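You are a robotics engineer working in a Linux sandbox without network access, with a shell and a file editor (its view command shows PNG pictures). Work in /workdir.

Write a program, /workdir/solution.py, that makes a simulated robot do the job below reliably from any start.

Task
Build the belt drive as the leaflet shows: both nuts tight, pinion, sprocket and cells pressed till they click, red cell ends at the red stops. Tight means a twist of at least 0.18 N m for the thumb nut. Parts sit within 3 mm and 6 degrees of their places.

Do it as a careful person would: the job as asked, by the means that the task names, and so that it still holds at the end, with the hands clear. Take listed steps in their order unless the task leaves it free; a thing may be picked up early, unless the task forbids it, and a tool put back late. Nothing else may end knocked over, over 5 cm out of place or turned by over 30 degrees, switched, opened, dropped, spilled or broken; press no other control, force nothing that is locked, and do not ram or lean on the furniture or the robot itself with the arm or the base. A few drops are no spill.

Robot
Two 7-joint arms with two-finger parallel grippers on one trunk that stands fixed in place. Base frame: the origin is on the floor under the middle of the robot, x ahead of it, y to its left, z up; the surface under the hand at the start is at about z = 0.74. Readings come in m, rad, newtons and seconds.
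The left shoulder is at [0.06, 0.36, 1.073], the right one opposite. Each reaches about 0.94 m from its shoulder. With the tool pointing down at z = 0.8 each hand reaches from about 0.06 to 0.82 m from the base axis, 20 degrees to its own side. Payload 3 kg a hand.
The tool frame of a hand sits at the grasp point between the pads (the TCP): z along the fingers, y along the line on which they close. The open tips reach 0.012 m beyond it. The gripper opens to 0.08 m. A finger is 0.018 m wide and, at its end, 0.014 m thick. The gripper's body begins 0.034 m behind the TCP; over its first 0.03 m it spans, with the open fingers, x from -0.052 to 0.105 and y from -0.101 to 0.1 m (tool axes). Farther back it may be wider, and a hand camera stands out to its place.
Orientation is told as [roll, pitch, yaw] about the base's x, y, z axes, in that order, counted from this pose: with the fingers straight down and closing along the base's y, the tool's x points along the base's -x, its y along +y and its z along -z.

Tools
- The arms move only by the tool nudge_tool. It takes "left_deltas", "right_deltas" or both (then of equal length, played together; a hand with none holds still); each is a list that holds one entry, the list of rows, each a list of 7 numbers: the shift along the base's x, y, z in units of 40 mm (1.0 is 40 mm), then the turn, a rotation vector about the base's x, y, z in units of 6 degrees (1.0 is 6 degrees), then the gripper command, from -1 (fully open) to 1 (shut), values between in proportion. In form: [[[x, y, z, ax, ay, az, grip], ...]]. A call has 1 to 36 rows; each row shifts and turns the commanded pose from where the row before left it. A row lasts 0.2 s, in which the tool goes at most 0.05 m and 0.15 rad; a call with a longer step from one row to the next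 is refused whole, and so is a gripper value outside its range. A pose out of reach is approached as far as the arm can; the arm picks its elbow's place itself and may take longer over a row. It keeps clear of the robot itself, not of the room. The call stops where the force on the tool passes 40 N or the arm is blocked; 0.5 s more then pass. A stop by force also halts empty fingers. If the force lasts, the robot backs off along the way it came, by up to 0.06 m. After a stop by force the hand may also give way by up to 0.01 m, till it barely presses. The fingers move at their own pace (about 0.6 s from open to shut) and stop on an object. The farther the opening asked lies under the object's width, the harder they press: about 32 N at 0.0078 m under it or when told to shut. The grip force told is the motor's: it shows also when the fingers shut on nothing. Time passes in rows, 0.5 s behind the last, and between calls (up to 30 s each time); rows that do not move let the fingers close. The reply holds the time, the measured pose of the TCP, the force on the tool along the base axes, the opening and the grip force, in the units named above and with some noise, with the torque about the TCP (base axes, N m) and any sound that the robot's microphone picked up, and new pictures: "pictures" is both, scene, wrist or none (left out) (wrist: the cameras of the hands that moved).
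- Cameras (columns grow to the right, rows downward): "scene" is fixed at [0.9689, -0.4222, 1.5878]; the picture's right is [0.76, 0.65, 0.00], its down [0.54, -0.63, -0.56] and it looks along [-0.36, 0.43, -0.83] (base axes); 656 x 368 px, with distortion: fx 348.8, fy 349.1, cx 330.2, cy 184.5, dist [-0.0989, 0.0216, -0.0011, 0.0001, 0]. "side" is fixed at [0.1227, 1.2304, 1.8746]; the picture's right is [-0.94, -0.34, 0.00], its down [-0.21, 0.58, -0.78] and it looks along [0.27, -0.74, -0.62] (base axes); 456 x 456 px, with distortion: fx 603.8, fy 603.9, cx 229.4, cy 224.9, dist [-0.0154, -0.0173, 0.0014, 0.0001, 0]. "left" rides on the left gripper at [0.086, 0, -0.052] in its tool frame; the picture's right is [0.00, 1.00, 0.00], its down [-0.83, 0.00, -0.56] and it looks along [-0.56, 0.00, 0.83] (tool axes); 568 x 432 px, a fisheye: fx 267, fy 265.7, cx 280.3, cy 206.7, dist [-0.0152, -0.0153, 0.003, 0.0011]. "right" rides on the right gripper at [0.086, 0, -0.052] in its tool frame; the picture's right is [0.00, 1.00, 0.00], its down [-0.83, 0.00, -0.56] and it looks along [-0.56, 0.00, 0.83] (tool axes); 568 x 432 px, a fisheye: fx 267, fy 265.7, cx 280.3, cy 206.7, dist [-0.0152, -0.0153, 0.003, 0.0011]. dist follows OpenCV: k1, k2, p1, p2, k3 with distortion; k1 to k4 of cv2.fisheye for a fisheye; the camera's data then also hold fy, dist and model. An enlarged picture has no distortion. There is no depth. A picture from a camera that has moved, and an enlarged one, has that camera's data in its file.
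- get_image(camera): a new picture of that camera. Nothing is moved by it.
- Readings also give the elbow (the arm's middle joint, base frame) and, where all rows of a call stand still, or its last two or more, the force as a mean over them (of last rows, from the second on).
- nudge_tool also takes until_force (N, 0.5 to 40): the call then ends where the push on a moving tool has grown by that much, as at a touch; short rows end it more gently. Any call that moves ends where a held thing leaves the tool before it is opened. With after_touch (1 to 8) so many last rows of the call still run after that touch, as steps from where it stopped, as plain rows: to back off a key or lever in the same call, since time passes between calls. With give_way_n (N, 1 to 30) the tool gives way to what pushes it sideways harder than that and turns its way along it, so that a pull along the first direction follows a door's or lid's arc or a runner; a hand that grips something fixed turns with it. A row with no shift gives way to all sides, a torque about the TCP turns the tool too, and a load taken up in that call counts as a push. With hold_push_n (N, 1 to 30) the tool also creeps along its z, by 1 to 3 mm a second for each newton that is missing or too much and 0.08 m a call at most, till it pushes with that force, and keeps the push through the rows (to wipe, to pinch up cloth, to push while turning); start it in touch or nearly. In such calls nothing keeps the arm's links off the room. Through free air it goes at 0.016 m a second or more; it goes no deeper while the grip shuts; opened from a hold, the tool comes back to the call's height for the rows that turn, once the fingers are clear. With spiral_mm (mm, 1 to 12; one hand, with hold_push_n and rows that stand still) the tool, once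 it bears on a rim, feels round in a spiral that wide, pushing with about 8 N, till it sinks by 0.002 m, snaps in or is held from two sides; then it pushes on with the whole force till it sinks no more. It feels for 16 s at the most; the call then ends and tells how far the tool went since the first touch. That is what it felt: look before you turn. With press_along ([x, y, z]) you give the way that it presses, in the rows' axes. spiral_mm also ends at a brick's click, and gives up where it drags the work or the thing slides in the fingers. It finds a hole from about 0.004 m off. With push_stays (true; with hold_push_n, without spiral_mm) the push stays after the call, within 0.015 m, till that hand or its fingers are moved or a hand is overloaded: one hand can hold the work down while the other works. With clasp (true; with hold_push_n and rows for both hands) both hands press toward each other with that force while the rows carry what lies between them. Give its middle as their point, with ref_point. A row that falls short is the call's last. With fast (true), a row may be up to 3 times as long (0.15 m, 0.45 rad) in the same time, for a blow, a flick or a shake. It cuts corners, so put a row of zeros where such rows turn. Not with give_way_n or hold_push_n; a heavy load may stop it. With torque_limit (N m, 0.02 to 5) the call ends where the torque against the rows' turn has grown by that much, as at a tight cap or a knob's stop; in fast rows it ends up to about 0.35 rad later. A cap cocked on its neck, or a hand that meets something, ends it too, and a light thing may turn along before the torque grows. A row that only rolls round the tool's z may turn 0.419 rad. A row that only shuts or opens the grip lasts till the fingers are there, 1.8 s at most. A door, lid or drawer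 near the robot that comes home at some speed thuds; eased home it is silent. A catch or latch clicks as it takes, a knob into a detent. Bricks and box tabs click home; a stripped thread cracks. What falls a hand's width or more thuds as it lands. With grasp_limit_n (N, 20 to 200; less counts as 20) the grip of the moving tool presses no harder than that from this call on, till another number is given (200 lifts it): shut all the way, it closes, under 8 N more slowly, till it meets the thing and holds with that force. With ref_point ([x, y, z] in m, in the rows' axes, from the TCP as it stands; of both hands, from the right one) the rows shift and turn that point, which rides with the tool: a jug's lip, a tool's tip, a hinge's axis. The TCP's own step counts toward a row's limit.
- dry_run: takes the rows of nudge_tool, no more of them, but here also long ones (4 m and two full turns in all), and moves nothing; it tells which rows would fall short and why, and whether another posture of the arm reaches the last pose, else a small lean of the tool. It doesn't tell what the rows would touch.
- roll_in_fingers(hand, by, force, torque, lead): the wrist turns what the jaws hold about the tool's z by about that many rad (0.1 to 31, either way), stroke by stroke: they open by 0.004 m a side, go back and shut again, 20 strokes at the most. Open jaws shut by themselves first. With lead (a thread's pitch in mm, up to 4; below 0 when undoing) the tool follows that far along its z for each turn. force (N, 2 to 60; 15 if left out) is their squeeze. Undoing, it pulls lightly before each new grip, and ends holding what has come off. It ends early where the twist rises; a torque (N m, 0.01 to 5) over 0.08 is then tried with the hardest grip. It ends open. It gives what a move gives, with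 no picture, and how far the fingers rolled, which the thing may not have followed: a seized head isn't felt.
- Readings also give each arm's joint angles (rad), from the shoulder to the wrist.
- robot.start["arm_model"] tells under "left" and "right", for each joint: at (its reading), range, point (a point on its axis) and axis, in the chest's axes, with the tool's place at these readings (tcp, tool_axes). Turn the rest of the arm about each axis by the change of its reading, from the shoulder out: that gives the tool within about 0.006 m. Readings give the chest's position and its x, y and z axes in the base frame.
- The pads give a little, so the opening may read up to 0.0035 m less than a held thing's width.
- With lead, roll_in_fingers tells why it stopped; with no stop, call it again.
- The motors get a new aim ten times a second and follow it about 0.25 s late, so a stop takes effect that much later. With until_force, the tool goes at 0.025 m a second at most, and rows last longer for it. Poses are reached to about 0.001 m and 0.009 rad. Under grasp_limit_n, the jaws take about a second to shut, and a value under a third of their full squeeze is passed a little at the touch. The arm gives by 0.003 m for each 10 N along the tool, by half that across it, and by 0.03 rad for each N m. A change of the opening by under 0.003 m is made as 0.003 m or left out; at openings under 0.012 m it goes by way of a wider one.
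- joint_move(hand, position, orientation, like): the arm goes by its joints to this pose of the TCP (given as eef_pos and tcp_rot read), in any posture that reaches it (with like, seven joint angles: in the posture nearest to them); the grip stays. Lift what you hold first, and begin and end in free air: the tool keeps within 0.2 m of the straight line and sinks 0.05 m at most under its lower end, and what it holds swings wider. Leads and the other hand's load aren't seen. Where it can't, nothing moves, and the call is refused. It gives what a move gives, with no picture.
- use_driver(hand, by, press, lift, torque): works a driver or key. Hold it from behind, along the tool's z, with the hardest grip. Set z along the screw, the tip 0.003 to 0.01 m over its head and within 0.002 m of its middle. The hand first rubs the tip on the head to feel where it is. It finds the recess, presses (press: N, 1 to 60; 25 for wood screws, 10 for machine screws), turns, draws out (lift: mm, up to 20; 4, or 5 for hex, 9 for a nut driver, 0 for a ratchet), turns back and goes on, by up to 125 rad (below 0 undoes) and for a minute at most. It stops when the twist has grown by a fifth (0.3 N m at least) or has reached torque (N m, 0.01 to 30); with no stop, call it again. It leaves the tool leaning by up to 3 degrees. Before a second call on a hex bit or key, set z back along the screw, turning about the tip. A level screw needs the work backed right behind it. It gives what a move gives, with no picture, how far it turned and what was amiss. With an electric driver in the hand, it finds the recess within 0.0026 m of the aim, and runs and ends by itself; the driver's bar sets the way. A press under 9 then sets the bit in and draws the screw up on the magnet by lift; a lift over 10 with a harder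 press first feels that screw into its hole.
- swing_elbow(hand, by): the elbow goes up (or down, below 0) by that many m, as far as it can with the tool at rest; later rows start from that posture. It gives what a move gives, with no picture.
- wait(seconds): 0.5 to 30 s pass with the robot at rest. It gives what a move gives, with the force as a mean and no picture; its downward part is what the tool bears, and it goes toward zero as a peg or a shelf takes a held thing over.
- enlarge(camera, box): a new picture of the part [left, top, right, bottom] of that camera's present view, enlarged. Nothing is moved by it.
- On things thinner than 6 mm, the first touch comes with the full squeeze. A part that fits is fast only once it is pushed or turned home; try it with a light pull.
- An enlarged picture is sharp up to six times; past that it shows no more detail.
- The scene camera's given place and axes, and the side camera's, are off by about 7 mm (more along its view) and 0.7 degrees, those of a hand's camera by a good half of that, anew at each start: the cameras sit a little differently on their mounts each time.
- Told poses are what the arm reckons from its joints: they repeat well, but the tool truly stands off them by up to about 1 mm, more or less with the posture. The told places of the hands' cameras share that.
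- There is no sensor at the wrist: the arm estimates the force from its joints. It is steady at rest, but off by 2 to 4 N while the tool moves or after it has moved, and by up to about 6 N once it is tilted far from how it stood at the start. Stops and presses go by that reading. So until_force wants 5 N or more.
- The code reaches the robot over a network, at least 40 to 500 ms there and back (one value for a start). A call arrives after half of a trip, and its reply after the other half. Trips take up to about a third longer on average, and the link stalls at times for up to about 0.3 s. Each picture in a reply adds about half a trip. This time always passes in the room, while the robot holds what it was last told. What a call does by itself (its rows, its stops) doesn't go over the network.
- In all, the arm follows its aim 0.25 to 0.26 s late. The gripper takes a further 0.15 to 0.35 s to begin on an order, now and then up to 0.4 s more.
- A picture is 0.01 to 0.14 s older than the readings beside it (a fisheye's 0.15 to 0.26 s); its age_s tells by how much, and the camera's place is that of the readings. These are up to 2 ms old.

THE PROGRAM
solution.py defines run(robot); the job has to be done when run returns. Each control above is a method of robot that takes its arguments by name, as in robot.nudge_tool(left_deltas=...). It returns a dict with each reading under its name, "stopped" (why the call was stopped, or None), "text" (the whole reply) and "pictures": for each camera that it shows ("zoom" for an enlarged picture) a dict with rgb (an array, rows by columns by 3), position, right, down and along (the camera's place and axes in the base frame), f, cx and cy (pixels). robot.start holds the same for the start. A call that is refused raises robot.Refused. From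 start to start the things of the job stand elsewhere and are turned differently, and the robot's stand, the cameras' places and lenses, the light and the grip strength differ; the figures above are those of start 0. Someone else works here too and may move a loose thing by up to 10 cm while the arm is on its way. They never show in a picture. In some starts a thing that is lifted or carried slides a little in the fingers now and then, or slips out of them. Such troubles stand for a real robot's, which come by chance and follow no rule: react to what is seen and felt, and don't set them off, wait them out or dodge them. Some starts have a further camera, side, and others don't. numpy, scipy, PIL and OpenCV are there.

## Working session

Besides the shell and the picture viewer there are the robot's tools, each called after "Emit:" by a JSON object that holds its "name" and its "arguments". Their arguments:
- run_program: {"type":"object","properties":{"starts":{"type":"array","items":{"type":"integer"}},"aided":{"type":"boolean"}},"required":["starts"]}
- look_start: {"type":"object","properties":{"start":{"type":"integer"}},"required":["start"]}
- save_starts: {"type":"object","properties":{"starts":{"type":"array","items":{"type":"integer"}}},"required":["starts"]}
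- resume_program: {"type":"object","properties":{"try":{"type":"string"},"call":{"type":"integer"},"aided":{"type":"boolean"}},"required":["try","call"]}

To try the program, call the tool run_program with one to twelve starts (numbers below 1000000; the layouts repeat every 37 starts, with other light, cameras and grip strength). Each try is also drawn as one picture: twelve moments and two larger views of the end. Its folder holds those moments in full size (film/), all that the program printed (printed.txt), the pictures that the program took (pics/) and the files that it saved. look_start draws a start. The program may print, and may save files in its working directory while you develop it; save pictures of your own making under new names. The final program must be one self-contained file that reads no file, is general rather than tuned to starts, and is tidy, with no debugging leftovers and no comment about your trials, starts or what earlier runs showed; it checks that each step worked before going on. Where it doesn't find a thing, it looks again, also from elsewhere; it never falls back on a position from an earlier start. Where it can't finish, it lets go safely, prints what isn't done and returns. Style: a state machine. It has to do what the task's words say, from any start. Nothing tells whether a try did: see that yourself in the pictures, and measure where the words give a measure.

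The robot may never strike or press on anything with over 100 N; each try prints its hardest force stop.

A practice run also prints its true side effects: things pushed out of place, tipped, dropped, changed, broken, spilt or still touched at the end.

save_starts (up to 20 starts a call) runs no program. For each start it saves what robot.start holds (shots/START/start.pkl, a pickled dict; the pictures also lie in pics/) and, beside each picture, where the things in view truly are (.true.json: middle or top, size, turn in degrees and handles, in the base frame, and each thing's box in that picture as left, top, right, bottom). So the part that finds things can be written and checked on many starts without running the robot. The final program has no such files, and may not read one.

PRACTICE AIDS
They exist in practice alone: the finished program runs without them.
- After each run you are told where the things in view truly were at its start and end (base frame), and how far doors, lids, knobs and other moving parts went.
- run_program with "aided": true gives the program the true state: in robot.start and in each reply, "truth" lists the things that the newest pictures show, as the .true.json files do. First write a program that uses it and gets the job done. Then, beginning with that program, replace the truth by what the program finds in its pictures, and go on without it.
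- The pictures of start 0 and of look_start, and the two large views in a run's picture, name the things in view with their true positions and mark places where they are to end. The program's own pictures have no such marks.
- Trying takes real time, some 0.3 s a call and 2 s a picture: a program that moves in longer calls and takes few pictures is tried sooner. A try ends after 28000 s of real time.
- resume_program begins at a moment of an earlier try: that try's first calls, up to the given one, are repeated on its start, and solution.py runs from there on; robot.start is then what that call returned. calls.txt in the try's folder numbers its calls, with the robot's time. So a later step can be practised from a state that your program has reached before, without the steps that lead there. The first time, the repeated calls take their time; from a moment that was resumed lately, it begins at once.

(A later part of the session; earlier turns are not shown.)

Emit:
{"name": "run_program", "arguments": {"starts": [283,284,285,286,287,288,289,290,291,292,293,294]}}

```text
start 283: the program ran to its end; ended at 1947 s after 866 calls; force stops 0; side effects: none; picture: runs/035_start283/film.png
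truly, at the start (base frame, m): can motor middle [0.546, -0.075, 0.771], turned -86.0 degrees; white bush middle [0.736, 0.246, 0.762], turned -2.0 degrees; white gear middle [0.516, -0.271, 0.753], turned -33.0 degrees; yellow bush middle [0.703, 0.078, 0.766], turned -161.0 degrees; yellow gear middle [0.684, -0.276, 0.757], turned -118.0 degrees; blue bush middle [0.763, 0.091, 0.77], turned -118.0 degrees; blue gear middle [0.595, -0.227, 0.774], turned -90.0 degrees; gear bridge middle [0.78, -0.057, 0.761], turned -90.0 degrees; motor pinion middle [0.595, 0.168, 0.762], turned -90.0 degrees; thumb nut middle [0.843, 0.044, 0.747], turned -179.0 degrees; thumb nut middle [0.714, 0.137, 0.756], turned 90.0 degrees; chain sprocket middle [0.595, -0.312, 0.764], turned -90.0 degrees; cell middle [0.808, -0.243, 0.756], turned -149.0 degrees; cell middle [0.864, -0.388, 0.747], turned -113.0 degrees; drive plate middle [0.658, -0.057, 0.792], turned -90.0 degrees; blue t-shirt middle [0.783, -0.537, 0.775], its own corners (two of the hem, then the upper outer ends) [[0.705, -0.544, 0.745], [0.777, -0.534, 0.745], [0.834, -0.638, 0.745], [0.729, -0.461, 0.745]], the middle of its top edge [0.868, -0.561, 0.749], 20% lying open
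truly, at the end (base frame, m): can motor middle [0.686, 0.0, 0.774], turned -32.0 degrees; white bush middle [0.685, -0.032, 0.774], turned -3.0 degrees; white gear middle [0.685, -0.032, 0.795], turned -3.0 degrees; yellow bush middle [0.684, -0.064, 0.778], turned 50.0 degrees; yellow gear middle [0.684, -0.063, 0.803], turned -113.0 degrees; blue bush middle [0.684, -0.099, 0.782], turned -118.0 degrees; blue gear middle [0.684, -0.1, 0.82], turned -91.0 degrees; gear bridge middle [0.685, -0.057, 0.819], turned -91.0 degrees; motor pinion middle [0.686, 0.0, 0.791], turned -143.0 degrees; thumb nut middle [0.683, -0.146, 0.829], turned -111.0 degrees; thumb nut middle [0.685, 0.03, 0.829], turned 52.0 degrees; chain sprocket middle [0.684, -0.1, 0.835], turned -70.0 degrees; cell middle [0.618, -0.095, 0.771], turned -90.0 degrees; cell middle [0.619, -0.019, 0.771], turned -91.0 degrees; blue t-shirt middle [0.783, -0.537, 0.775], its own corners (two of the hem, then the upper outer ends) [[0.705, -0.544, 0.745], [0.777, -0.534, 0.745], [0.834, -0.638, 0.745], [0.729, -0.461, 0.745]], the middle of its top edge [0.868, -0.561, 0.749], 20% lying open; laundry basket middle [0.78, -0.55, 0.78], turned -90.0 degrees
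Done: press the first cell in.
Done: press the second cell in.
Trouble in 'aim': the right arm was stopped: stopped in row 5 (right hand): the held thing left the tool; the commanded pose is now the measured one.
Done: set the motor in its well.
Done: press the pinion on.
Done: put the white bush on.
Done: put the yellow bush on.
Done: put the blue bush on.
The white gear is no longer where it was.
Done: put the white gear on.
Done: put the yellow gear on.
Done: put the blue gear on.
Done: put the bridge on.
Trouble in 'aim': the left arm was stopped: stopped in row 6 (left hand): the held thing left the tool; the commanded pose is now the measured one.
Done: tighten the first nut.
Trouble in 'set_down': the left arm was stopped: stopped in row 29 (left hand): the held thing left the tool; the commanded pose is now the measured one.
Done: tighten the second nut.
Done: press the sprocket on.

start 284: the program ran to its end; ended at 1459 s after 706 calls; force stops 0; side effects: none; picture: runs/035_start284/film.png
truly, at the start (base frame, m): can motor middle [0.476, 0.085, 0.762], turned 42.0 degrees; white bush middle [0.761, 0.309, 0.762], turned 62.0 degrees; white gear middle [0.68, -0.212, 0.765], turned -90.0 degrees; yellow bush middle [0.838, -0.049, 0.757], turned -167.0 degrees; yellow gear middle [0.704, -0.107, 0.761], turned 117.0 degrees; blue bush middle [0.746, 0.222, 0.77], turned 157.0 degrees; blue gear middle [0.514, -0.145, 0.762], turned 101.0 degrees; gear bridge middle [0.78, 0.043, 0.761], turned -90.0 degrees; motor pinion middle [0.595, 0.268, 0.762], turned -90.0 degrees; thumb nut middle [0.73, 0.183, 0.756], turned -22.0 degrees; thumb nut middle [0.73, 0.268, 0.756], turned -90.0 degrees; chain sprocket middle [0.576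, -0.268, 0.756], turned 172.0 degrees; cell middle [0.746, -0.17, 0.759], turned -64.0 degrees; cell middle [0.678, -0.281, 0.756], turned 115.0 degrees; drive plate middle [0.658, 0.043, 0.792], turned -90.0 degrees; belt drive work board middle [0.68, 0.043, 0.751], turned -90.0 degrees
truly, at the end (base frame, m): can motor middle [0.685, 0.101, 0.774], turned 12.0 degrees; white bush middle [0.684, 0.069, 0.774], turned 63.0 degrees; white gear middle [0.684, 0.069, 0.795], turned -75.0 degrees; yellow bush middle [0.684, 0.037, 0.778], turned -129.0 degrees; yellow gear middle [0.684, 0.037, 0.803], turned 81.0 degrees; blue bush middle [0.683, 0.001, 0.782], turned 157.0 degrees; blue gear middle [0.683, 0.001, 0.82], turned 160.0 degrees; gear bridge middle [0.684, 0.042, 0.819], turned -91.0 degrees; motor pinion middle [0.685, 0.101, 0.791], turned -123.0 degrees; thumb nut middle [0.683, -0.045, 0.829], turned -60.0 degrees; thumb nut middle [0.684, 0.131, 0.829], turned -114.0 degrees; chain sprocket middle [0.683, 0.001, 0.835], turned 177.0 degrees; cell middle [0.617, 0.006, 0.771], turned -90.0 degrees; cell middle [0.618, 0.082, 0.771], turned -91.0 degrees; blue t-shirt middle [0.783, -0.437, 0.775], its own corners (two of the hem, then the upper outer ends) [[0.705, -0.444, 0.745], [0.777, -0.434, 0.745], [0.834, -0.538, 0.745], [0.729, -0.361, 0.745]], the middle of its top edge [0.868, -0.461, 0.749], 20% lying open; laundry basket middle [0.78, -0.45, 0.78], turned -90.0 degrees
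Done: press the first cell in.
Done: press the second cell in.
Done: set the motor in its well.
Done: press the pinion on.
Done: put the white bush on.
Done: put the yellow bush on.
Done: put the blue bush on.
Done: put the white gear on.
Done: put the yellow gear on.
Done: put the blue gear on.
Done: put the bridge on.
Done: tighten the first nut.
Done: tighten the second nut.
Done: press the sprocket on.

start 285: the program ran to its end; ended at 1454 s after 709 calls; force stops 0; side effects: none; picture: runs/035_start285/film.png
truly, at the start (base frame, m): can motor middle [0.436, 0.146, 0.762], turned -113.0 degrees; white bush middle [0.701, 0.368, 0.762], turned -40.0 degrees; white gear middle [0.821, -0.254, 0.757], turned 77.0 degrees; yellow bush middle [0.844, -0.034, 0.757], turned 109.0 degrees; yellow gear middle [0.823, -0.172, 0.757], turned -4.0 degrees; blue bush middle [0.764, 0.202, 0.77], turned -161.0 degrees; blue gear middle [0.529, -0.176, 0.765], turned 68.0 degrees; gear bridge middle [0.78, 0.043, 0.761], turned -90.0 degrees; motor pinion middle [0.595, 0.268, 0.762], turned -90.0 degrees; thumb nut middle [0.824, 0.202, 0.756], turned 31.0 degrees; thumb nut middle [0.708, 0.251, 0.756], turned -133.0 degrees; chain sprocket middle [0.599, -0.263, 0.756], turned 62.0 degrees; cell middle [0.799, -0.1, 0.756], turned -62.0 degrees; cell middle [0.673, -0.239, 0.756], turned 120.0 degrees; blue t-shirt middle [0.783, -0.437, 0.775], its own corners (two of the hem, then the upper outer ends) [[0.705, -0.444, 0.745], [0.777, -0.434, 0.745], [0.834, -0.538, 0.745], [0.729, -0.361, 0.745]], the middle of its top edge [0.868, -0.461, 0.749], 20% lying open; laundry basket middle [0.78, -0.45, 0.78], turned -90.0 degrees
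truly, at the end (base frame, m): can motor middle [0.684, 0.102, 0.774], turned -116.0 degrees; white bush middle [0.684, 0.07, 0.774], turned -43.0 degrees; white gear middle [0.684, 0.07, 0.795], turned 81.0 degrees; yellow bush middle [0.684, 0.038, 0.778], turned 109.0 degrees; yellow gear middle [0.684, 0.038, 0.803], turned 19.0 degrees; blue bush middle [0.684, 0.002, 0.782], turned -161.0 degrees; blue gear middle [0.684, 0.002, 0.82], turned 161.0 degrees; gear bridge middle [0.684, 0.044, 0.819], turned -90.0 degrees; motor pinion middle [0.684, 0.102, 0.791], turned 134.0 degrees; thumb nut middle [0.684, -0.044, 0.829], turned 8.0 degrees; thumb nut middle [0.684, 0.132, 0.829], turned -155.0 degrees; chain sprocket middle [0.684, 0.002, 0.835], turned 65.0 degrees; cell middle [0.618, 0.006, 0.771], turned -90.0 degrees; cell middle [0.618, 0.082, 0.771], turned -90.0 degrees; blue t-shirt middle [0.783, -0.437, 0.775], its own corners (two of the hem, then the upper outer ends) [[0.705, -0.444, 0.745], [0.777, -0.434, 0.745], [0.834, -0.538, 0.745], [0.729, -0.361, 0.745]], the middle of its top edge [0.868, -0.461, 0.749], 20% lying open; laundry basket middle [0.78, -0.45, 0.78], turned -90.0 degrees
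Done: press the first cell in.
Done: press the second cell in.
Done: set the motor in its well.
Done: press the pinion on.
Done: put the white bush on.
Done: put the yellow bush on.
Done: put the blue bush on.
Done: put the white gear on.
Done: put the yellow gear on.
Done: put the blue gear on.
Done: put the bridge on.
Done: tighten the first nut.
Done: tighten the second nut.
Done: press the sprocket on.

start 286: the program ran to its end; ended at 1502 s after 737 calls; force stops 0; side effects: none; picture: runs/035_start286/film.png
truly, at the start (base frame, m): can motor middle [0.452, 0.068, 0.762], turned 89.0 degrees; white bush middle [0.762, 0.393, 0.753], turned 176.0 degrees; white gear middle [0.649, -0.231, 0.757], turned -72.0 degrees; yellow bush middle [0.839, -0.048, 0.757], turned 38.0 degrees; yellow gear middle [0.68, -0.127, 0.765], turned -90.0 degrees; blue bush middle [0.66, 0.268, 0.77], turned -90.0 degrees; blue gear middle [0.526, -0.175, 0.764], turned 107.0 degrees; gear bridge middle [0.78, 0.043, 0.761], turned -90.0 degrees; motor pinion middle [0.595, 0.268, 0.762], turned -90.0 degrees; thumb nut middle [0.755, 0.199, 0.756], turned 5.0 degrees; thumb nut middle [0.71, 0.266, 0.756], turned 52.0 degrees; chain sprocket middle [0.578, -0.277, 0.756], turned -155.0 degrees; cell middle [0.787, -0.153, 0.756], turned -81.0 degrees; cell middle [0.844, -0.251, 0.747], turned -95.0 degrees; drive plate middle [0.658, 0.043, 0.792], turned -90.0 degrees; belt drive work board middle [0.68, 0.043, 0.751], turned -90.0 degrees
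truly, at the end (base frame, m): can motor middle [0.684, 0.101, 0.774], turned 83.0 degrees; white bush middle [0.683, 0.069, 0.774], turned 175.0 degrees; white gear middle [0.683, 0.069, 0.795], turned -67.0 degrees; yellow bush middle [0.683, 0.037, 0.778], turned 37.0 degrees; yellow gear middle [0.683, 0.037, 0.803], turned -63.0 degrees; blue bush middle [0.683, 0.002, 0.782], turned -90.0 degrees; blue gear middle [0.683, 0.001, 0.82], turned 2.0 degrees; gear bridge middle [0.683, 0.044, 0.819], turned -90.0 degrees; motor pinion middle [0.684, 0.101, 0.791], turned 155.0 degrees; thumb nut middle [0.682, -0.045, 0.829], turned -18.0 degrees; thumb nut middle [0.684, 0.131, 0.829], turned 30.0 degrees; chain sprocket middle [0.683, 0.001, 0.835], turned -157.0 degrees; cell middle [0.617, 0.006, 0.771], turned -90.0 degrees; cell middle [0.617, 0.082, 0.771], turned -91.0 degrees; blue t-shirt middle [0.783, -0.437, 0.775], its own corners (two of the hem, then the upper outer ends) [[0.705, -0.444, 0.745], [0.777, -0.434, 0.745], [0.834, -0.538, 0.745], [0.729, -0.361, 0.745]], the middle of its top edge [0.868, -0.461, 0.749], 20% lying open; laundry basket middle [0.78, -0.45, 0.78], turned -90.0 degrees
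Done: press the first cell in.
Done: press the second cell in.
Done: set the motor in its well.
Done: press the pinion on.
Done: put the white bush on.
Done: put the yellow bush on.
Done: put the blue bush on.
Done: put the white gear on.
Done: put the yellow gear on.
Done: put the blue gear on.
Done: put the bridge on.
Done: tighten the first nut.
Done: tighten the second nut.
Done: press the sprocket on.

start 287: the program ran to its end; ended at 1570 s after 781 calls; force stops 0; side effects: none; picture: runs/035_start287/film.png
truly, at the start (base frame, m): can motor middle [0.485, 0.174, 0.762], turned -62.0 degrees; white bush middle [0.699, 0.308, 0.762], turned -26.0 degrees; white gear middle [0.52, -0.107, 0.753], turned -149.0 degrees; yellow bush middle [0.697, 0.198, 0.766], turned 163.0 degrees; yellow gear middle [0.713, -0.101, 0.757], turned 103.0 degrees; blue bush middle [0.846, 0.228, 0.746], turned -94.0 degrees; blue gear middle [0.643, -0.226, 0.766], turned -70.0 degrees; gear bridge middle [0.78, 0.043, 0.761], turned -90.0 degrees; motor pinion middle [0.595, 0.268, 0.762], turned -90.0 degrees; thumb nut middle [0.73, 0.208, 0.756], turned -90.0 degrees; thumb nut middle [0.721, 0.254, 0.756], turned 120.0 degrees; chain sprocket middle [0.557, -0.278, 0.756], turned -174.0 degrees; cell middle [0.855, -0.148, 0.747], turned 109.0 degrees; cell middle [0.711, -0.242, 0.756], turned 98.0 degrees; drive plate middle [0.658, 0.043, 0.792], turned -90.0 degrees; belt drive work board middle [0.68, 0.043, 0.751], turned -90.0 degrees
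truly, at the end (base frame, m): can motor middle [0.683, 0.101, 0.774], turned -65.0 degrees; white bush middle [0.683, 0.069, 0.774], turned -30.0 degrees; white gear middle [0.683, 0.07, 0.795], turned -83.0 degrees; yellow bush middle [0.683, 0.037, 0.778], turned 164.0 degrees; yellow gear middle [0.683, 0.037, 0.803], turned 106.0 degrees; blue bush middle [0.684, 0.001, 0.782], turned 29.0 degrees; blue gear middle [0.683, 0.001, 0.82], turned -118.0 degrees; gear bridge middle [0.683, 0.044, 0.819], turned -90.0 degrees; motor pinion middle [0.683, 0.101, 0.791], turned -157.0 degrees; thumb nut middle [0.683, 0.131, 0.829], turned -119.0 degrees; thumb nut middle [0.683, -0.045, 0.829], turned 90.0 degrees; chain sprocket middle [0.683, 0.001, 0.835], turned -159.0 degrees; cell middle [0.617, 0.081, 0.771], turned -90.0 degrees; cell middle [0.617, 0.005, 0.771], turned -90.0 degrees; blue t-shirt middle [0.783, -0.437, 0.775], its own corners (two of the hem, then the upper outer ends) [[0.705, -0.444, 0.745], [0.777, -0.434, 0.745], [0.834, -0.538, 0.745], [0.729, -0.361, 0.745]], the middle of its top edge [0.868, -0.461, 0.749], 20% lying open; laundry basket middle [0.78, -0.45, 0.78], turned -90.0 degrees
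Done: press the first cell in.
Done: press the second cell in.
Done: set the motor in its well.
Done: press the pinion on.
Done: put the white bush on.
Done: put the yellow bush on.
Done: put the blue bush on.
Done: put the white gear on.
Done: put the yellow gear on.
Done: put the blue gear on.
Done: put the bridge on.
Done: tighten the first nut.
Done: tighten the second nut.
Done: press the sprocket on.

start 288: the program ran to its end; ended at 1649 s after 776 calls; force stops 0; side effects: none; picture: runs/035_start288/film.png
truly, at the start (base frame, m): can motor middle [0.542, 0.172, 0.754], turned 91.0 degrees; white bush middle [0.772, 0.452, 0.753], turned 21.0 degrees; white gear middle [0.694, -0.149, 0.757], turned 162.0 degrees; yellow bush middle [0.742, 0.241, 0.766], turned -70.0 degrees; yellow gear middle [0.706, -0.065, 0.762], turned -129.0 degrees; blue bush middle [0.777, 0.223, 0.77], turned -131.0 degrees; blue gear middle [0.565, -0.05, 0.762], turned 87.0 degrees; gear bridge middle [0.83, 0.093, 0.761], turned -90.0 degrees; motor pinion middle [0.645, 0.318, 0.762], turned -90.0 degrees; thumb nut middle [0.768, 0.284, 0.756], turned 94.0 degrees; thumb nut middle [0.848, 0.313, 0.756], turned -113.0 degrees; chain sprocket middle [0.577, -0.203, 0.754], turned -142.0 degrees; cell middle [0.86, -0.11, 0.756], turned 15.0 degrees; cell middle [0.795, -0.242, 0.756], turned 173.0 degrees; drive plate middle [0.708, 0.093, 0.792], turned -90.0 degrees; belt drive work board middle [0.73, 0.093, 0.751], turned -90.0 degrees
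truly, at the end (base frame, m): can motor middle [0.735, 0.151, 0.774], turned 101.0 degrees; white bush middle [0.734, 0.118, 0.774], turned 22.0 degrees; white gear middle [0.735, 0.118, 0.795], turned 71.0 degrees; yellow bush middle [0.735, 0.086, 0.778], turned -70.0 degrees; yellow gear middle [0.734, 0.087, 0.803], turned 176.0 degrees; blue bush middle [0.734, 0.05, 0.782], turned -130.0 degrees; blue gear middle [0.735, 0.05, 0.82], turned 0.0 degrees; gear bridge middle [0.734, 0.092, 0.819], turned -90.0 degrees; motor pinion middle [0.735, 0.151, 0.791], turned -15.0 degrees; thumb nut middle [0.734, 0.18, 0.829], turned 72.0 degrees; thumb nut middle [0.735, 0.004, 0.829], turned -141.0 degrees; chain sprocket middle [0.735, 0.05, 0.835], turned 2.0 degrees; cell middle [0.668, 0.054, 0.771], turned -89.0 degrees; cell middle [0.668, 0.13, 0.771], turned -90.0 degrees; blue t-shirt middle [0.832, -0.387, 0.775], its own corners (two of the hem, then the upper outer ends) [[0.755, -0.394, 0.745], [0.827, -0.385, 0.745], [0.883, -0.488, 0.745], [0.778, -0.312, 0.745]], the middle of its top edge [0.918, -0.411, 0.749], 20% lying open; laundry basket middle [0.83, -0.4, 0.78], turned -90.0 degrees
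The cell is no longer where it was.
Done: press the first cell in.
Done: press the second cell in.
Done: set the motor in its well.
Done: press the pinion on.
Done: put the white bush on.
Done: put the yellow bush on.
Done: put the blue bush on.
Done: put the white gear on.
Done: put the yellow gear on.
Done: put the blue gear on.
Done: put the bridge on.
Done: tighten the first nut.
Done: tighten the second nut.
Done: press the sprocket on.

start 289: the program ran to its end; ended at 2391 s after 1328 calls; force stops 1, the hardest at 40 N; side effects: none; picture: runs/035_start289/film.png
truly, at the start (base frame, m): can motor middle [0.543, -0.135, 0.771], turned -69.0 degrees; white bush middle [0.552, 0.247, 0.762], turned 11.0 degrees; white gear middle [0.807, -0.302, 0.757], turned 53.0 degrees; yellow bush middle [0.706, 0.098, 0.766], turned -77.0 degrees; yellow gear middle [0.695, -0.258, 0.757], turned -2.0 degrees; blue bush middle [0.849, 0.106, 0.746], turned -90.0 degrees; blue gear middle [0.512, -0.209, 0.762], turned 11.0 degrees; gear bridge middle [0.78, -0.057, 0.761], turned -90.0 degrees; motor pinion middle [0.595, 0.168, 0.762], turned -90.0 degrees; thumb nut middle [0.784, 0.093, 0.756], turned -167.0 degrees; thumb nut middle [0.73, 0.168, 0.756], turned -90.0 degrees; chain sprocket middle [0.568, -0.321, 0.756], turned 35.0 degrees; cell middle [0.755, -0.227, 0.762], turned -90.0 degrees; cell middle [0.751, -0.376, 0.756], turned -47.0 degrees; drive plate middle [0.658, -0.057, 0.792], turned -90.0 degrees; belt drive work board middle [0.68, -0.057, 0.751], turned -90.0 degrees
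truly, at the end (base frame, m): can motor middle [0.689, 0.009, 0.774], turned 55.0 degrees; white bush middle [0.689, -0.023, 0.774], turned 11.0 degrees; white gear middle [0.689, -0.024, 0.795], turned 102.0 degrees; yellow bush middle [0.689, -0.055, 0.778], turned -81.0 degrees; yellow gear middle [0.637, -0.257, 0.757], turned 150.0 degrees; blue bush middle [0.685, -0.099, 0.782], turned -82.0 degrees; blue gear middle [0.514, -0.204, 0.762], turned 15.0 degrees; gear bridge middle [0.783, -0.051, 0.761], turned -90.0 degrees; motor pinion middle [0.689, 0.009, 0.791], turned -172.0 degrees; thumb nut middle [0.787, 0.1, 0.756], turned -167.0 degrees; thumb nut middle [0.733, 0.175, 0.756], turned -90.0 degrees; chain sprocket middle [0.572, -0.315, 0.756], turned 35.0 degrees; cell middle [0.623, -0.088, 0.771], turned -90.0 degrees; cell middle [0.623, -0.012, 0.771], turned -90.0 degrees; blue t-shirt middle [0.783, -0.537, 0.775], its own corners (two of the hem, then the upper outer ends) [[0.705, -0.544, 0.745], [0.777, -0.534, 0.745], [0.834, -0.638, 0.745], [0.729, -0.461, 0.745]], the middle of its top edge [0.868, -0.561, 0.749], 20% lying open; laundry basket middle [0.78, -0.55, 0.78], turned -90.0 degrees
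Done: press the first cell in.
Done: press the second cell in.
Trouble in 'aim': the right arm was stopped: stopped in row 15 (right hand): the held thing left the tool; the commanded pose is now the measured one.
Done: set the motor in its well.
Done: press the pinion on.
Done: put the white bush on.
Done: put the yellow bush on.
The blue bush is not on its seat.
Done: put the blue bush on.
Trouble in 'insert': the white gear does not go on.
Trouble in 'insert': the white gear does not go on.
The white gear is not on its seat.
The white gear is not on its seat.
Trouble in 'insert': the white gear does not go on.
Trouble in 'insert': the white gear does not go on.
Trouble in 'insert': the white gear does not go on.
Trouble in 'insert': the white gear does not go on.
Trouble in 'insert': the white gear does not go on.
Trouble in 'insert': the white gear does not go on.
Trouble in 'insert': the white gear does not go on.
Done: put the white gear on.
Trouble in 'insert': the yellow gear does not go on.
Trouble in 'insert': the yellow gear does not go on.
Trouble in 'insert': the yellow gear does not go on.
The yellow gear is not on its seat.
Trouble in 'insert': the yellow gear does not go on.
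Trouble in 'insert': the yellow gear does not go on.
Trouble in 'insert': the yellow gear does not go on.
Trouble in 'insert': the yellow gear does not go on.
Trouble in 'insert': the yellow gear does not go on.
Trouble in 'aim': the right arm was stopped: stopped in row 9 (right hand): the held thing left the tool; the commanded pose is now the measured one.
Trouble in 'insert': the yellow gear does not go on.
Trouble in 'insert': the yellow gear does not go on.
Trouble in 'insert': the yellow gear does not go on.
Trouble in 'insert': the yellow gear does not go on.
Trouble in 'insert': the yellow gear does not go on.
Not done: put the yellow gear on.
Not done: put the blue gear on.
Not done: put the bridge on.
Not done: tighten the first nut.
Not done: tighten the second nut.
Not done: press the sprocket on.

start 290: the program ran to its end; ended at 1599 s after 722 calls; force stops 0; side effects: none; picture: runs/035_start290/film.png
truly, at the start (base frame, m): can motor middle [0.465, -0.002, 0.762], turned 152.0 degrees; white bush middle [0.738, 0.315, 0.762], turned -76.0 degrees; white gear middle [0.835, -0.241, 0.754], turned 66.0 degrees; yellow bush middle [0.841, 0.143, 0.757], turned 100.0 degrees; yellow gear middle [0.68, -0.127, 0.765], turned -90.0 degrees; blue bush middle [0.732, 0.202, 0.77], turned -146.0 degrees; blue gear middle [0.548, -0.111, 0.766], turned 101.0 degrees; gear bridge middle [0.78, 0.043, 0.761], turned -90.0 degrees; motor pinion middle [0.595, 0.268, 0.762], turned -90.0 degrees; thumb nut middle [0.809, 0.237, 0.756], turned -45.0 degrees; thumb nut middle [0.73, 0.268, 0.756], turned -90.0 degrees; chain sprocket middle [0.563, -0.23, 0.756], turned 118.0 degrees; cell middle [0.78, -0.177, 0.756], turned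 166.0 degrees; cell middle [0.719, -0.282, 0.756], turned 45.0 degrees; drive plate middle [0.658, 0.043, 0.792], turned -90.0 degrees; belt drive work board middle [0.68, 0.043, 0.751], turned -90.0 degrees
truly, at the end (base frame, m): can motor middle [0.684, 0.101, 0.774], turned -125.0 degrees; white bush middle [0.683, 0.069, 0.774], turned -76.0 degrees; white gear middle [0.683, 0.069, 0.795], turned 44.0 degrees; yellow bush middle [0.683, 0.036, 0.778], turned 101.0 degrees; yellow gear middle [0.683, 0.037, 0.803], turned -89.0 degrees; blue bush middle [0.683, 0.001, 0.782], turned -146.0 degrees; blue gear middle [0.683, 0.001, 0.82], turned 99.0 degrees; gear bridge middle [0.683, 0.043, 0.819], turned -90.0 degrees; motor pinion middle [0.684, 0.101, 0.791], turned -171.0 degrees; thumb nut middle [0.683, -0.045, 0.829], turned -72.0 degrees; thumb nut middle [0.684, 0.131, 0.829], turned -118.0 degrees; chain sprocket middle [0.683, 0.001, 0.835], turned 134.0 degrees; cell middle [0.617, 0.005, 0.771], turned -90.0 degrees; cell middle [0.618, 0.081, 0.771], turned -91.0 degrees; blue t-shirt middle [0.782, -0.437, 0.775], its own corners (two of the hem, then the upper outer ends) [[0.705, -0.444, 0.745], [0.777, -0.435, 0.745], [0.833, -0.538, 0.745], [0.728, -0.362, 0.745]], the middle of its top edge [0.868, -0.461, 0.749], 20% lying open; laundry basket middle [0.78, -0.45, 0.78], turned -90.0 degrees
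Done: press the first cell in.
Done: press the second cell in.
Done: set the motor in its well.
Done: press the pinion on.
Done: put the white bush on.
Done: put the yellow bush on.
Done: put the blue bush on.
Done: put the white gear on.
Done: put the yellow gear on.
Done: put the blue gear on.
Done: put the bridge on.
Done: tighten the first nut.
Done: tighten the second nut.
Done: press the sprocket on.

start 291: the program ran to its end; ended at 1680 s after 740 calls; force stops 0; side effects: none; picture: runs/035_start291/film.png
truly, at the start (base frame, m): can motor middle [0.516, 0.173, 0.762], turned 82.0 degrees; white bush middle [0.728, 0.398, 0.753], turned -69.0 degrees; white gear middle [0.67, -0.24, 0.761], turned 144.0 degrees; yellow bush middle [0.835, 0.202, 0.757], turned 151.0 degrees; yellow gear middle [0.813, -0.122, 0.757], turned -168.0 degrees; blue bush middle [0.841, 0.095, 0.761], turned -145.0 degrees; blue gear middle [0.607, -0.161, 0.77], turned -5.0 degrees; gear bridge middle [0.78, 0.043, 0.761], turned -90.0 degrees; motor pinion middle [0.595, 0.268, 0.762], turned -90.0 degrees; thumb nut middle [0.838, 0.155, 0.747], turned -44.0 degrees; thumb nut middle [0.773, 0.228, 0.756], turned 176.0 degrees; chain sprocket middle [0.572, -0.303, 0.754], turned 90.0 degrees; cell middle [0.73, -0.152, 0.756], turned 140.0 degrees; cell middle [0.797, -0.219, 0.756], turned -49.0 degrees; drive plate middle [0.658, 0.043, 0.792], turned -90.0 degrees; belt drive work board middle [0.68, 0.043, 0.751], turned -90.0 degrees
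truly, at the end (base frame, m): can motor middle [0.684, 0.101, 0.774], turned 82.0 degrees; white bush middle [0.684, 0.069, 0.774], turned -72.0 degrees; white gear middle [0.684, 0.069, 0.795], turned -123.0 degrees; yellow bush middle [0.683, 0.037, 0.778], turned 152.0 degrees; yellow gear middle [0.684, 0.037, 0.803], turned -145.0 degrees; blue bush middle [0.683, 0.001, 0.782], turned -170.0 degrees; blue gear middle [0.683, 0.001, 0.82], turned -38.0 degrees; gear bridge middle [0.684, 0.043, 0.819], turned -90.0 degrees; motor pinion middle [0.684, 0.101, 0.791], turned -161.0 degrees; thumb nut middle [0.683, -0.045, 0.829], turned 134.0 degrees; thumb nut middle [0.684, 0.131, 0.829], turned 149.0 degrees; chain sprocket middle [0.683, 0.001, 0.835], turned 148.0 degrees; cell middle [0.618, 0.081, 0.771], turned -90.0 degrees; cell middle [0.617, 0.005, 0.771], turned -90.0 degrees; blue t-shirt middle [0.783, -0.437, 0.775], its own corners (two of the hem, then the upper outer ends) [[0.705, -0.444, 0.745], [0.777, -0.434, 0.745], [0.834, -0.538, 0.745], [0.729, -0.361, 0.745]], the middle of its top edge [0.868, -0.461, 0.749], 20% lying open; laundry basket middle [0.78, -0.45, 0.78], turned -90.0 degrees
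Done: press the first cell in.
Done: press the second cell in.
Done: set the motor in its well.
Done: press the pinion on.
Done: put the white bush on.
Done: put the yellow bush on.
Done: put the blue bush on.
Trouble in 'aim': the right arm was stopped: stopped in row 3 (right hand): the held thing left the tool; the commanded pose is now the measured one.
Done: put the white gear on.
Done: put the yellow gear on.
Done: put the blue gear on.
Done: put the bridge on.
Done: tighten the first nut.
Done: tighten the second nut.
Done: press the sprocket on.

start 292: the program ran to its end; ended at 1496 s after 772 calls; force stops 0; side effects: none; picture: runs/035_start292/film.png
truly, at the start (base frame, m): can motor middle [0.489, -0.059, 0.762], turned 77.0 degrees; white bush middle [0.609, 0.301, 0.762], turned -86.0 degrees; white gear middle [0.845, -0.25, 0.753], turned 148.0 degrees; yellow bush middle [0.769, 0.217, 0.766], turned 90.0 degrees; yellow gear middle [0.68, -0.127, 0.765], turned -90.0 degrees; blue bush middle [0.84, 0.231, 0.761], turned -107.0 degrees; blue gear middle [0.67, -0.273, 0.766], turned 45.0 degrees; gear bridge middle [0.78, 0.043, 0.761], turned -90.0 degrees; motor pinion middle [0.595, 0.268, 0.762], turned -90.0 degrees; thumb nut middle [0.73, 0.208, 0.756], turned -90.0 degrees; thumb nut middle [0.772, 0.268, 0.756], turned 97.0 degrees; chain sprocket middle [0.524, -0.247, 0.753], turned 60.0 degrees; cell middle [0.783, -0.108, 0.756], turned 116.0 degrees; cell middle [0.765, -0.266, 0.756], turned -32.0 degrees; drive plate middle [0.658, 0.043, 0.792], turned -90.0 degrees; belt drive work board middle [0.68, 0.043, 0.751], turned -90.0 degrees
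truly, at the end (base frame, m): can motor middle [0.684, 0.101, 0.774], turned 166.0 degrees; white bush middle [0.683, 0.069, 0.774], turned -85.0 degrees; white gear middle [0.683, 0.069, 0.795], turned -55.0 degrees; yellow bush middle [0.683, 0.037, 0.778], turned 89.0 degrees; yellow gear middle [0.684, 0.036, 0.803], turned -90.0 degrees; blue bush middle [0.683, 0.0, 0.782], turned -108.0 degrees; blue gear middle [0.683, 0.0, 0.82], turned 173.0 degrees; gear bridge middle [0.683, 0.043, 0.819], turned -90.0 degrees; motor pinion middle [0.684, 0.101, 0.791], turned -106.0 degrees; thumb nut middle [0.683, -0.046, 0.829], turned -112.0 degrees; thumb nut middle [0.684, 0.13, 0.829], turned 74.0 degrees; chain sprocket middle [0.683, 0.0, 0.835], turned 131.0 degrees; cell middle [0.617, 0.081, 0.771], turned -90.0 degrees; cell middle [0.617, 0.005, 0.771], turned -90.0 degrees; blue t-shirt middle [0.782, -0.437, 0.775], its own corners (two of the hem, then the upper outer ends) [[0.705, -0.444, 0.745], [0.777, -0.435, 0.745], [0.833, -0.538, 0.745], [0.728, -0.362, 0.745]], the middle of its top edge [0.868, -0.461, 0.749], 20% lying open; laundry basket middle [0.78, -0.45, 0.78], turned -90.0 degrees
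Done: press the first cell in.
Done: press the second cell in.
Done: set the motor in its well.
Done: press the pinion on.
Done: put the white bush on.
Done: put the yellow bush on.
Done: put the blue bush on.
Done: put the white gear on.
Done: put the yellow gear on.
Done: put the blue gear on.
Done: put the bridge on.
Done: tighten the first nut.
Done: tighten the second nut.
Done: press the sprocket on.

start 293: the program ran to its end; ended at 649 s after 335 calls; force stops 0; side effects: none; picture: runs/035_start293/film.png
truly, at the start (base frame, m): can motor middle [0.521, 0.075, 0.762], turned -27.0 degrees; white bush middle [0.625, 0.273, 0.762], turned -164.0 degrees; white gear middle [0.679, -0.32, 0.757], turned 21.0 degrees; yellow bush middle [0.766, 0.16, 0.766], turned 54.0 degrees; yellow gear middle [0.681, -0.149, 0.761], turned -106.0 degrees; blue bush middle [0.714, 0.209, 0.77], turned -82.0 degrees; blue gear middle [0.573, -0.224, 0.766], turned -62.0 degrees; gear bridge middle [0.78, -0.007, 0.761], turned -90.0 degrees; motor pinion middle [0.595, 0.218, 0.762], turned -90.0 degrees; thumb nut middle [0.696, 0.17, 0.756], turned 38.0 degrees; thumb nut middle [0.765, 0.206, 0.756], turned 8.0 degrees; chain sprocket middle [0.589, -0.358, 0.753], turned 86.0 degrees; cell middle [0.707, -0.216, 0.756], turned 146.0 degrees; cell middle [0.771, -0.291, 0.756], turned 8.0 degrees; drive plate middle [0.658, -0.007, 0.792], turned -90.0 degrees; belt drive work board middle [0.68, -0.007, 0.751], turned -90.0 degrees
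truly, at the end (base frame, m): can motor middle [0.308, 0.36, 0.754], turned -60.0 degrees; white bush middle [0.625, 0.273, 0.762], turned -164.0 degrees; white gear middle [0.679, -0.32, 0.757], turned 21.0 degrees; yellow bush middle [0.766, 0.16, 0.766], turned 54.0 degrees; yellow gear middle [0.681, -0.149, 0.761], turned -106.0 degrees; blue bush middle [0.714, 0.209, 0.77], turned -82.0 degrees; blue gear middle [0.573, -0.224, 0.766], turned -62.0 degrees; gear bridge middle [0.78, -0.007, 0.761], turned -90.0 degrees; motor pinion middle [0.595, 0.218, 0.762], turned -90.0 degrees; thumb nut middle [0.696, 0.17, 0.756], turned 38.0 degrees; thumb nut middle [0.765, 0.206, 0.756], turned 8.0 degrees; chain sprocket middle [0.589, -0.358, 0.753], turned 86.0 degrees; cell middle [0.618, -0.045, 0.771], turned -90.0 degrees; cell middle [0.618, 0.031, 0.771], turned -90.0 degrees; blue t-shirt middle [0.783, -0.487, 0.775], its own corners (two of the hem, then the upper outer ends) [[0.705, -0.494, 0.745], [0.777, -0.484, 0.745], [0.834, -0.588, 0.745], [0.729, -0.411, 0.745]], the middle of its top edge [0.868, -0.511, 0.749], 20% lying open; laundry basket middle [0.78, -0.5, 0.78], turned -90.0 degrees
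Done: press the first cell in.
Done: press the second cell in.
Trouble in 'aim': the left arm was stopped: stopped in row 5 (left hand): the held thing left the tool; the commanded pose is now the measured one.
The motor is not on its seat.
Trouble in 'inspect': the left arm did not reach its goal.
Trouble in 'inspect': the left arm did not reach its goal.
Trouble in 'recover': the left arm did not reach its goal.
Trouble in 'recover': the left arm did not reach its goal.
Trouble in 'recover': the left arm did not reach its goal.
Trouble in 'recover': the left arm did not reach its goal.
Trouble in 'recover': the left arm did not reach its goal.
Trouble in 'recover': the left arm did not reach its goal.
Trouble in 'recover': the left arm did not reach its goal.
Trouble in 'recover': the left arm did not reach its goal.
Trouble in 'recover': the left arm did not reach its goal.
Trouble in 'recover': the left arm did not reach its goal.
Trouble in 'recover': the left arm did not reach its goal.
Trouble in 'recover': the left arm did not reach its goal.
Trouble in 'recover': the left arm did not reach its goal.
Trouble in 'recover': the left arm did not reach its goal.
Trouble in 'recover': the left arm did not reach its goal.
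Trouble in 'recover': the left arm did not reach its goal.
Not done: set the motor in its well.
Not done: press the pinion on.
Not done: put the white bush on.
Not done: put the yellow bush on.
Not done: put the blue bush on.
Not done: put the white gear on.
Not done: put the yellow gear on.
Not done: put the blue gear on.
Not done: put the bridge on.
Not done: tighten the first nut.
Not done: tighten the second nut.
Not done: press the sprocket on.

start 294: the program ran to its end; ended at 1709 s after 758 calls; force stops 0; side effects: none; picture: runs/035_start294/film.png
truly, at the start (base frame, m): can motor middle [0.658, 0.181, 0.771], turned -55.0 degrees; white bush middle [0.537, 0.322, 0.762], turned -70.0 degrees; white gear middle [0.656, -0.24, 0.757], turned 93.0 degrees; yellow bush middle [0.786, 0.269, 0.766], turned 120.0 degrees; yellow gear middle [0.656, -0.112, 0.761], turned 43.0 degrees; blue bush middle [0.822, 0.014, 0.77], turned 117.0 degrees; blue gear middle [0.555, -0.127, 0.766], turned 105.0 degrees; gear bridge middle [0.78, 0.043, 0.761], turned -90.0 degrees; motor pinion middle [0.595, 0.268, 0.762], turned -90.0 degrees; thumb nut middle [0.76, 0.204, 0.756], turned 3.0 degrees; thumb nut middle [0.7, 0.266, 0.756], turned -23.0 degrees; chain sprocket middle [0.557, -0.305, 0.754], turned 144.0 degrees; cell middle [0.793, -0.157, 0.756], turned 73.0 degrees; cell middle [0.743, -0.278, 0.756], turned -20.0 degrees; drive plate middle [0.658, 0.043, 0.792], turned -90.0 degrees; belt drive work board middle [0.68, 0.043, 0.751], turned -90.0 degrees
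truly, at the end (base frame, m): can motor middle [0.684, 0.101, 0.774], turned -56.0 degrees; white bush middle [0.684, 0.068, 0.774], turned -57.0 degrees; white gear middle [0.684, 0.069, 0.795], turned 177.0 degrees; yellow bush middle [0.683, 0.037, 0.778], turned 119.0 degrees; yellow gear middle [0.683, 0.037, 0.803], turned 125.0 degrees; blue bush middle [0.683, 0.001, 0.782], turned 117.0 degrees; blue gear middle [0.683, 0.001, 0.82], turned 101.0 degrees; gear bridge middle [0.683, 0.042, 0.819], turned -90.0 degrees; motor pinion middle [0.684, 0.101, 0.791], turned -112.0 degrees; thumb nut middle [0.684, 0.131, 0.829], turned -20.0 degrees; thumb nut middle [0.683, -0.045, 0.829], turned -47.0 degrees; chain sprocket middle [0.683, 0.001, 0.835], turned -146.0 degrees; cell middle [0.617, 0.005, 0.771], turned -90.0 degrees; cell middle [0.618, 0.081, 0.771], turned -90.0 degrees; blue t-shirt middle [0.782, -0.437, 0.775], its own corners (two of the hem, then the upper outer ends) [[0.705, -0.444, 0.745], [0.777, -0.435, 0.745], [0.833, -0.538, 0.745], [0.728, -0.362, 0.745]], the middle of its top edge [0.868, -0.461, 0.749], 20% lying open; laundry basket middle [0.78, -0.45, 0.78], turned -90.0 degrees
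Done: press the first cell in.
Done: press the second cell in.
Done: set the motor in its well.
Done: press the pinion on.
Trouble in 'aim': the left arm was stopped: stopped in row 10 (left hand): the held thing left the tool; the commanded pose is now the measured one.
Done: put the white bush on.
Done: put the yellow bush on.
Done: put the blue bush on.
Done: put the white gear on.
Done: put the yellow gear on.
Done: put the blue gear on.
Done: put the bridge on.
Done: tighten the first nut.
Done: tighten the second nut.
Done: press the sprocket on.
```

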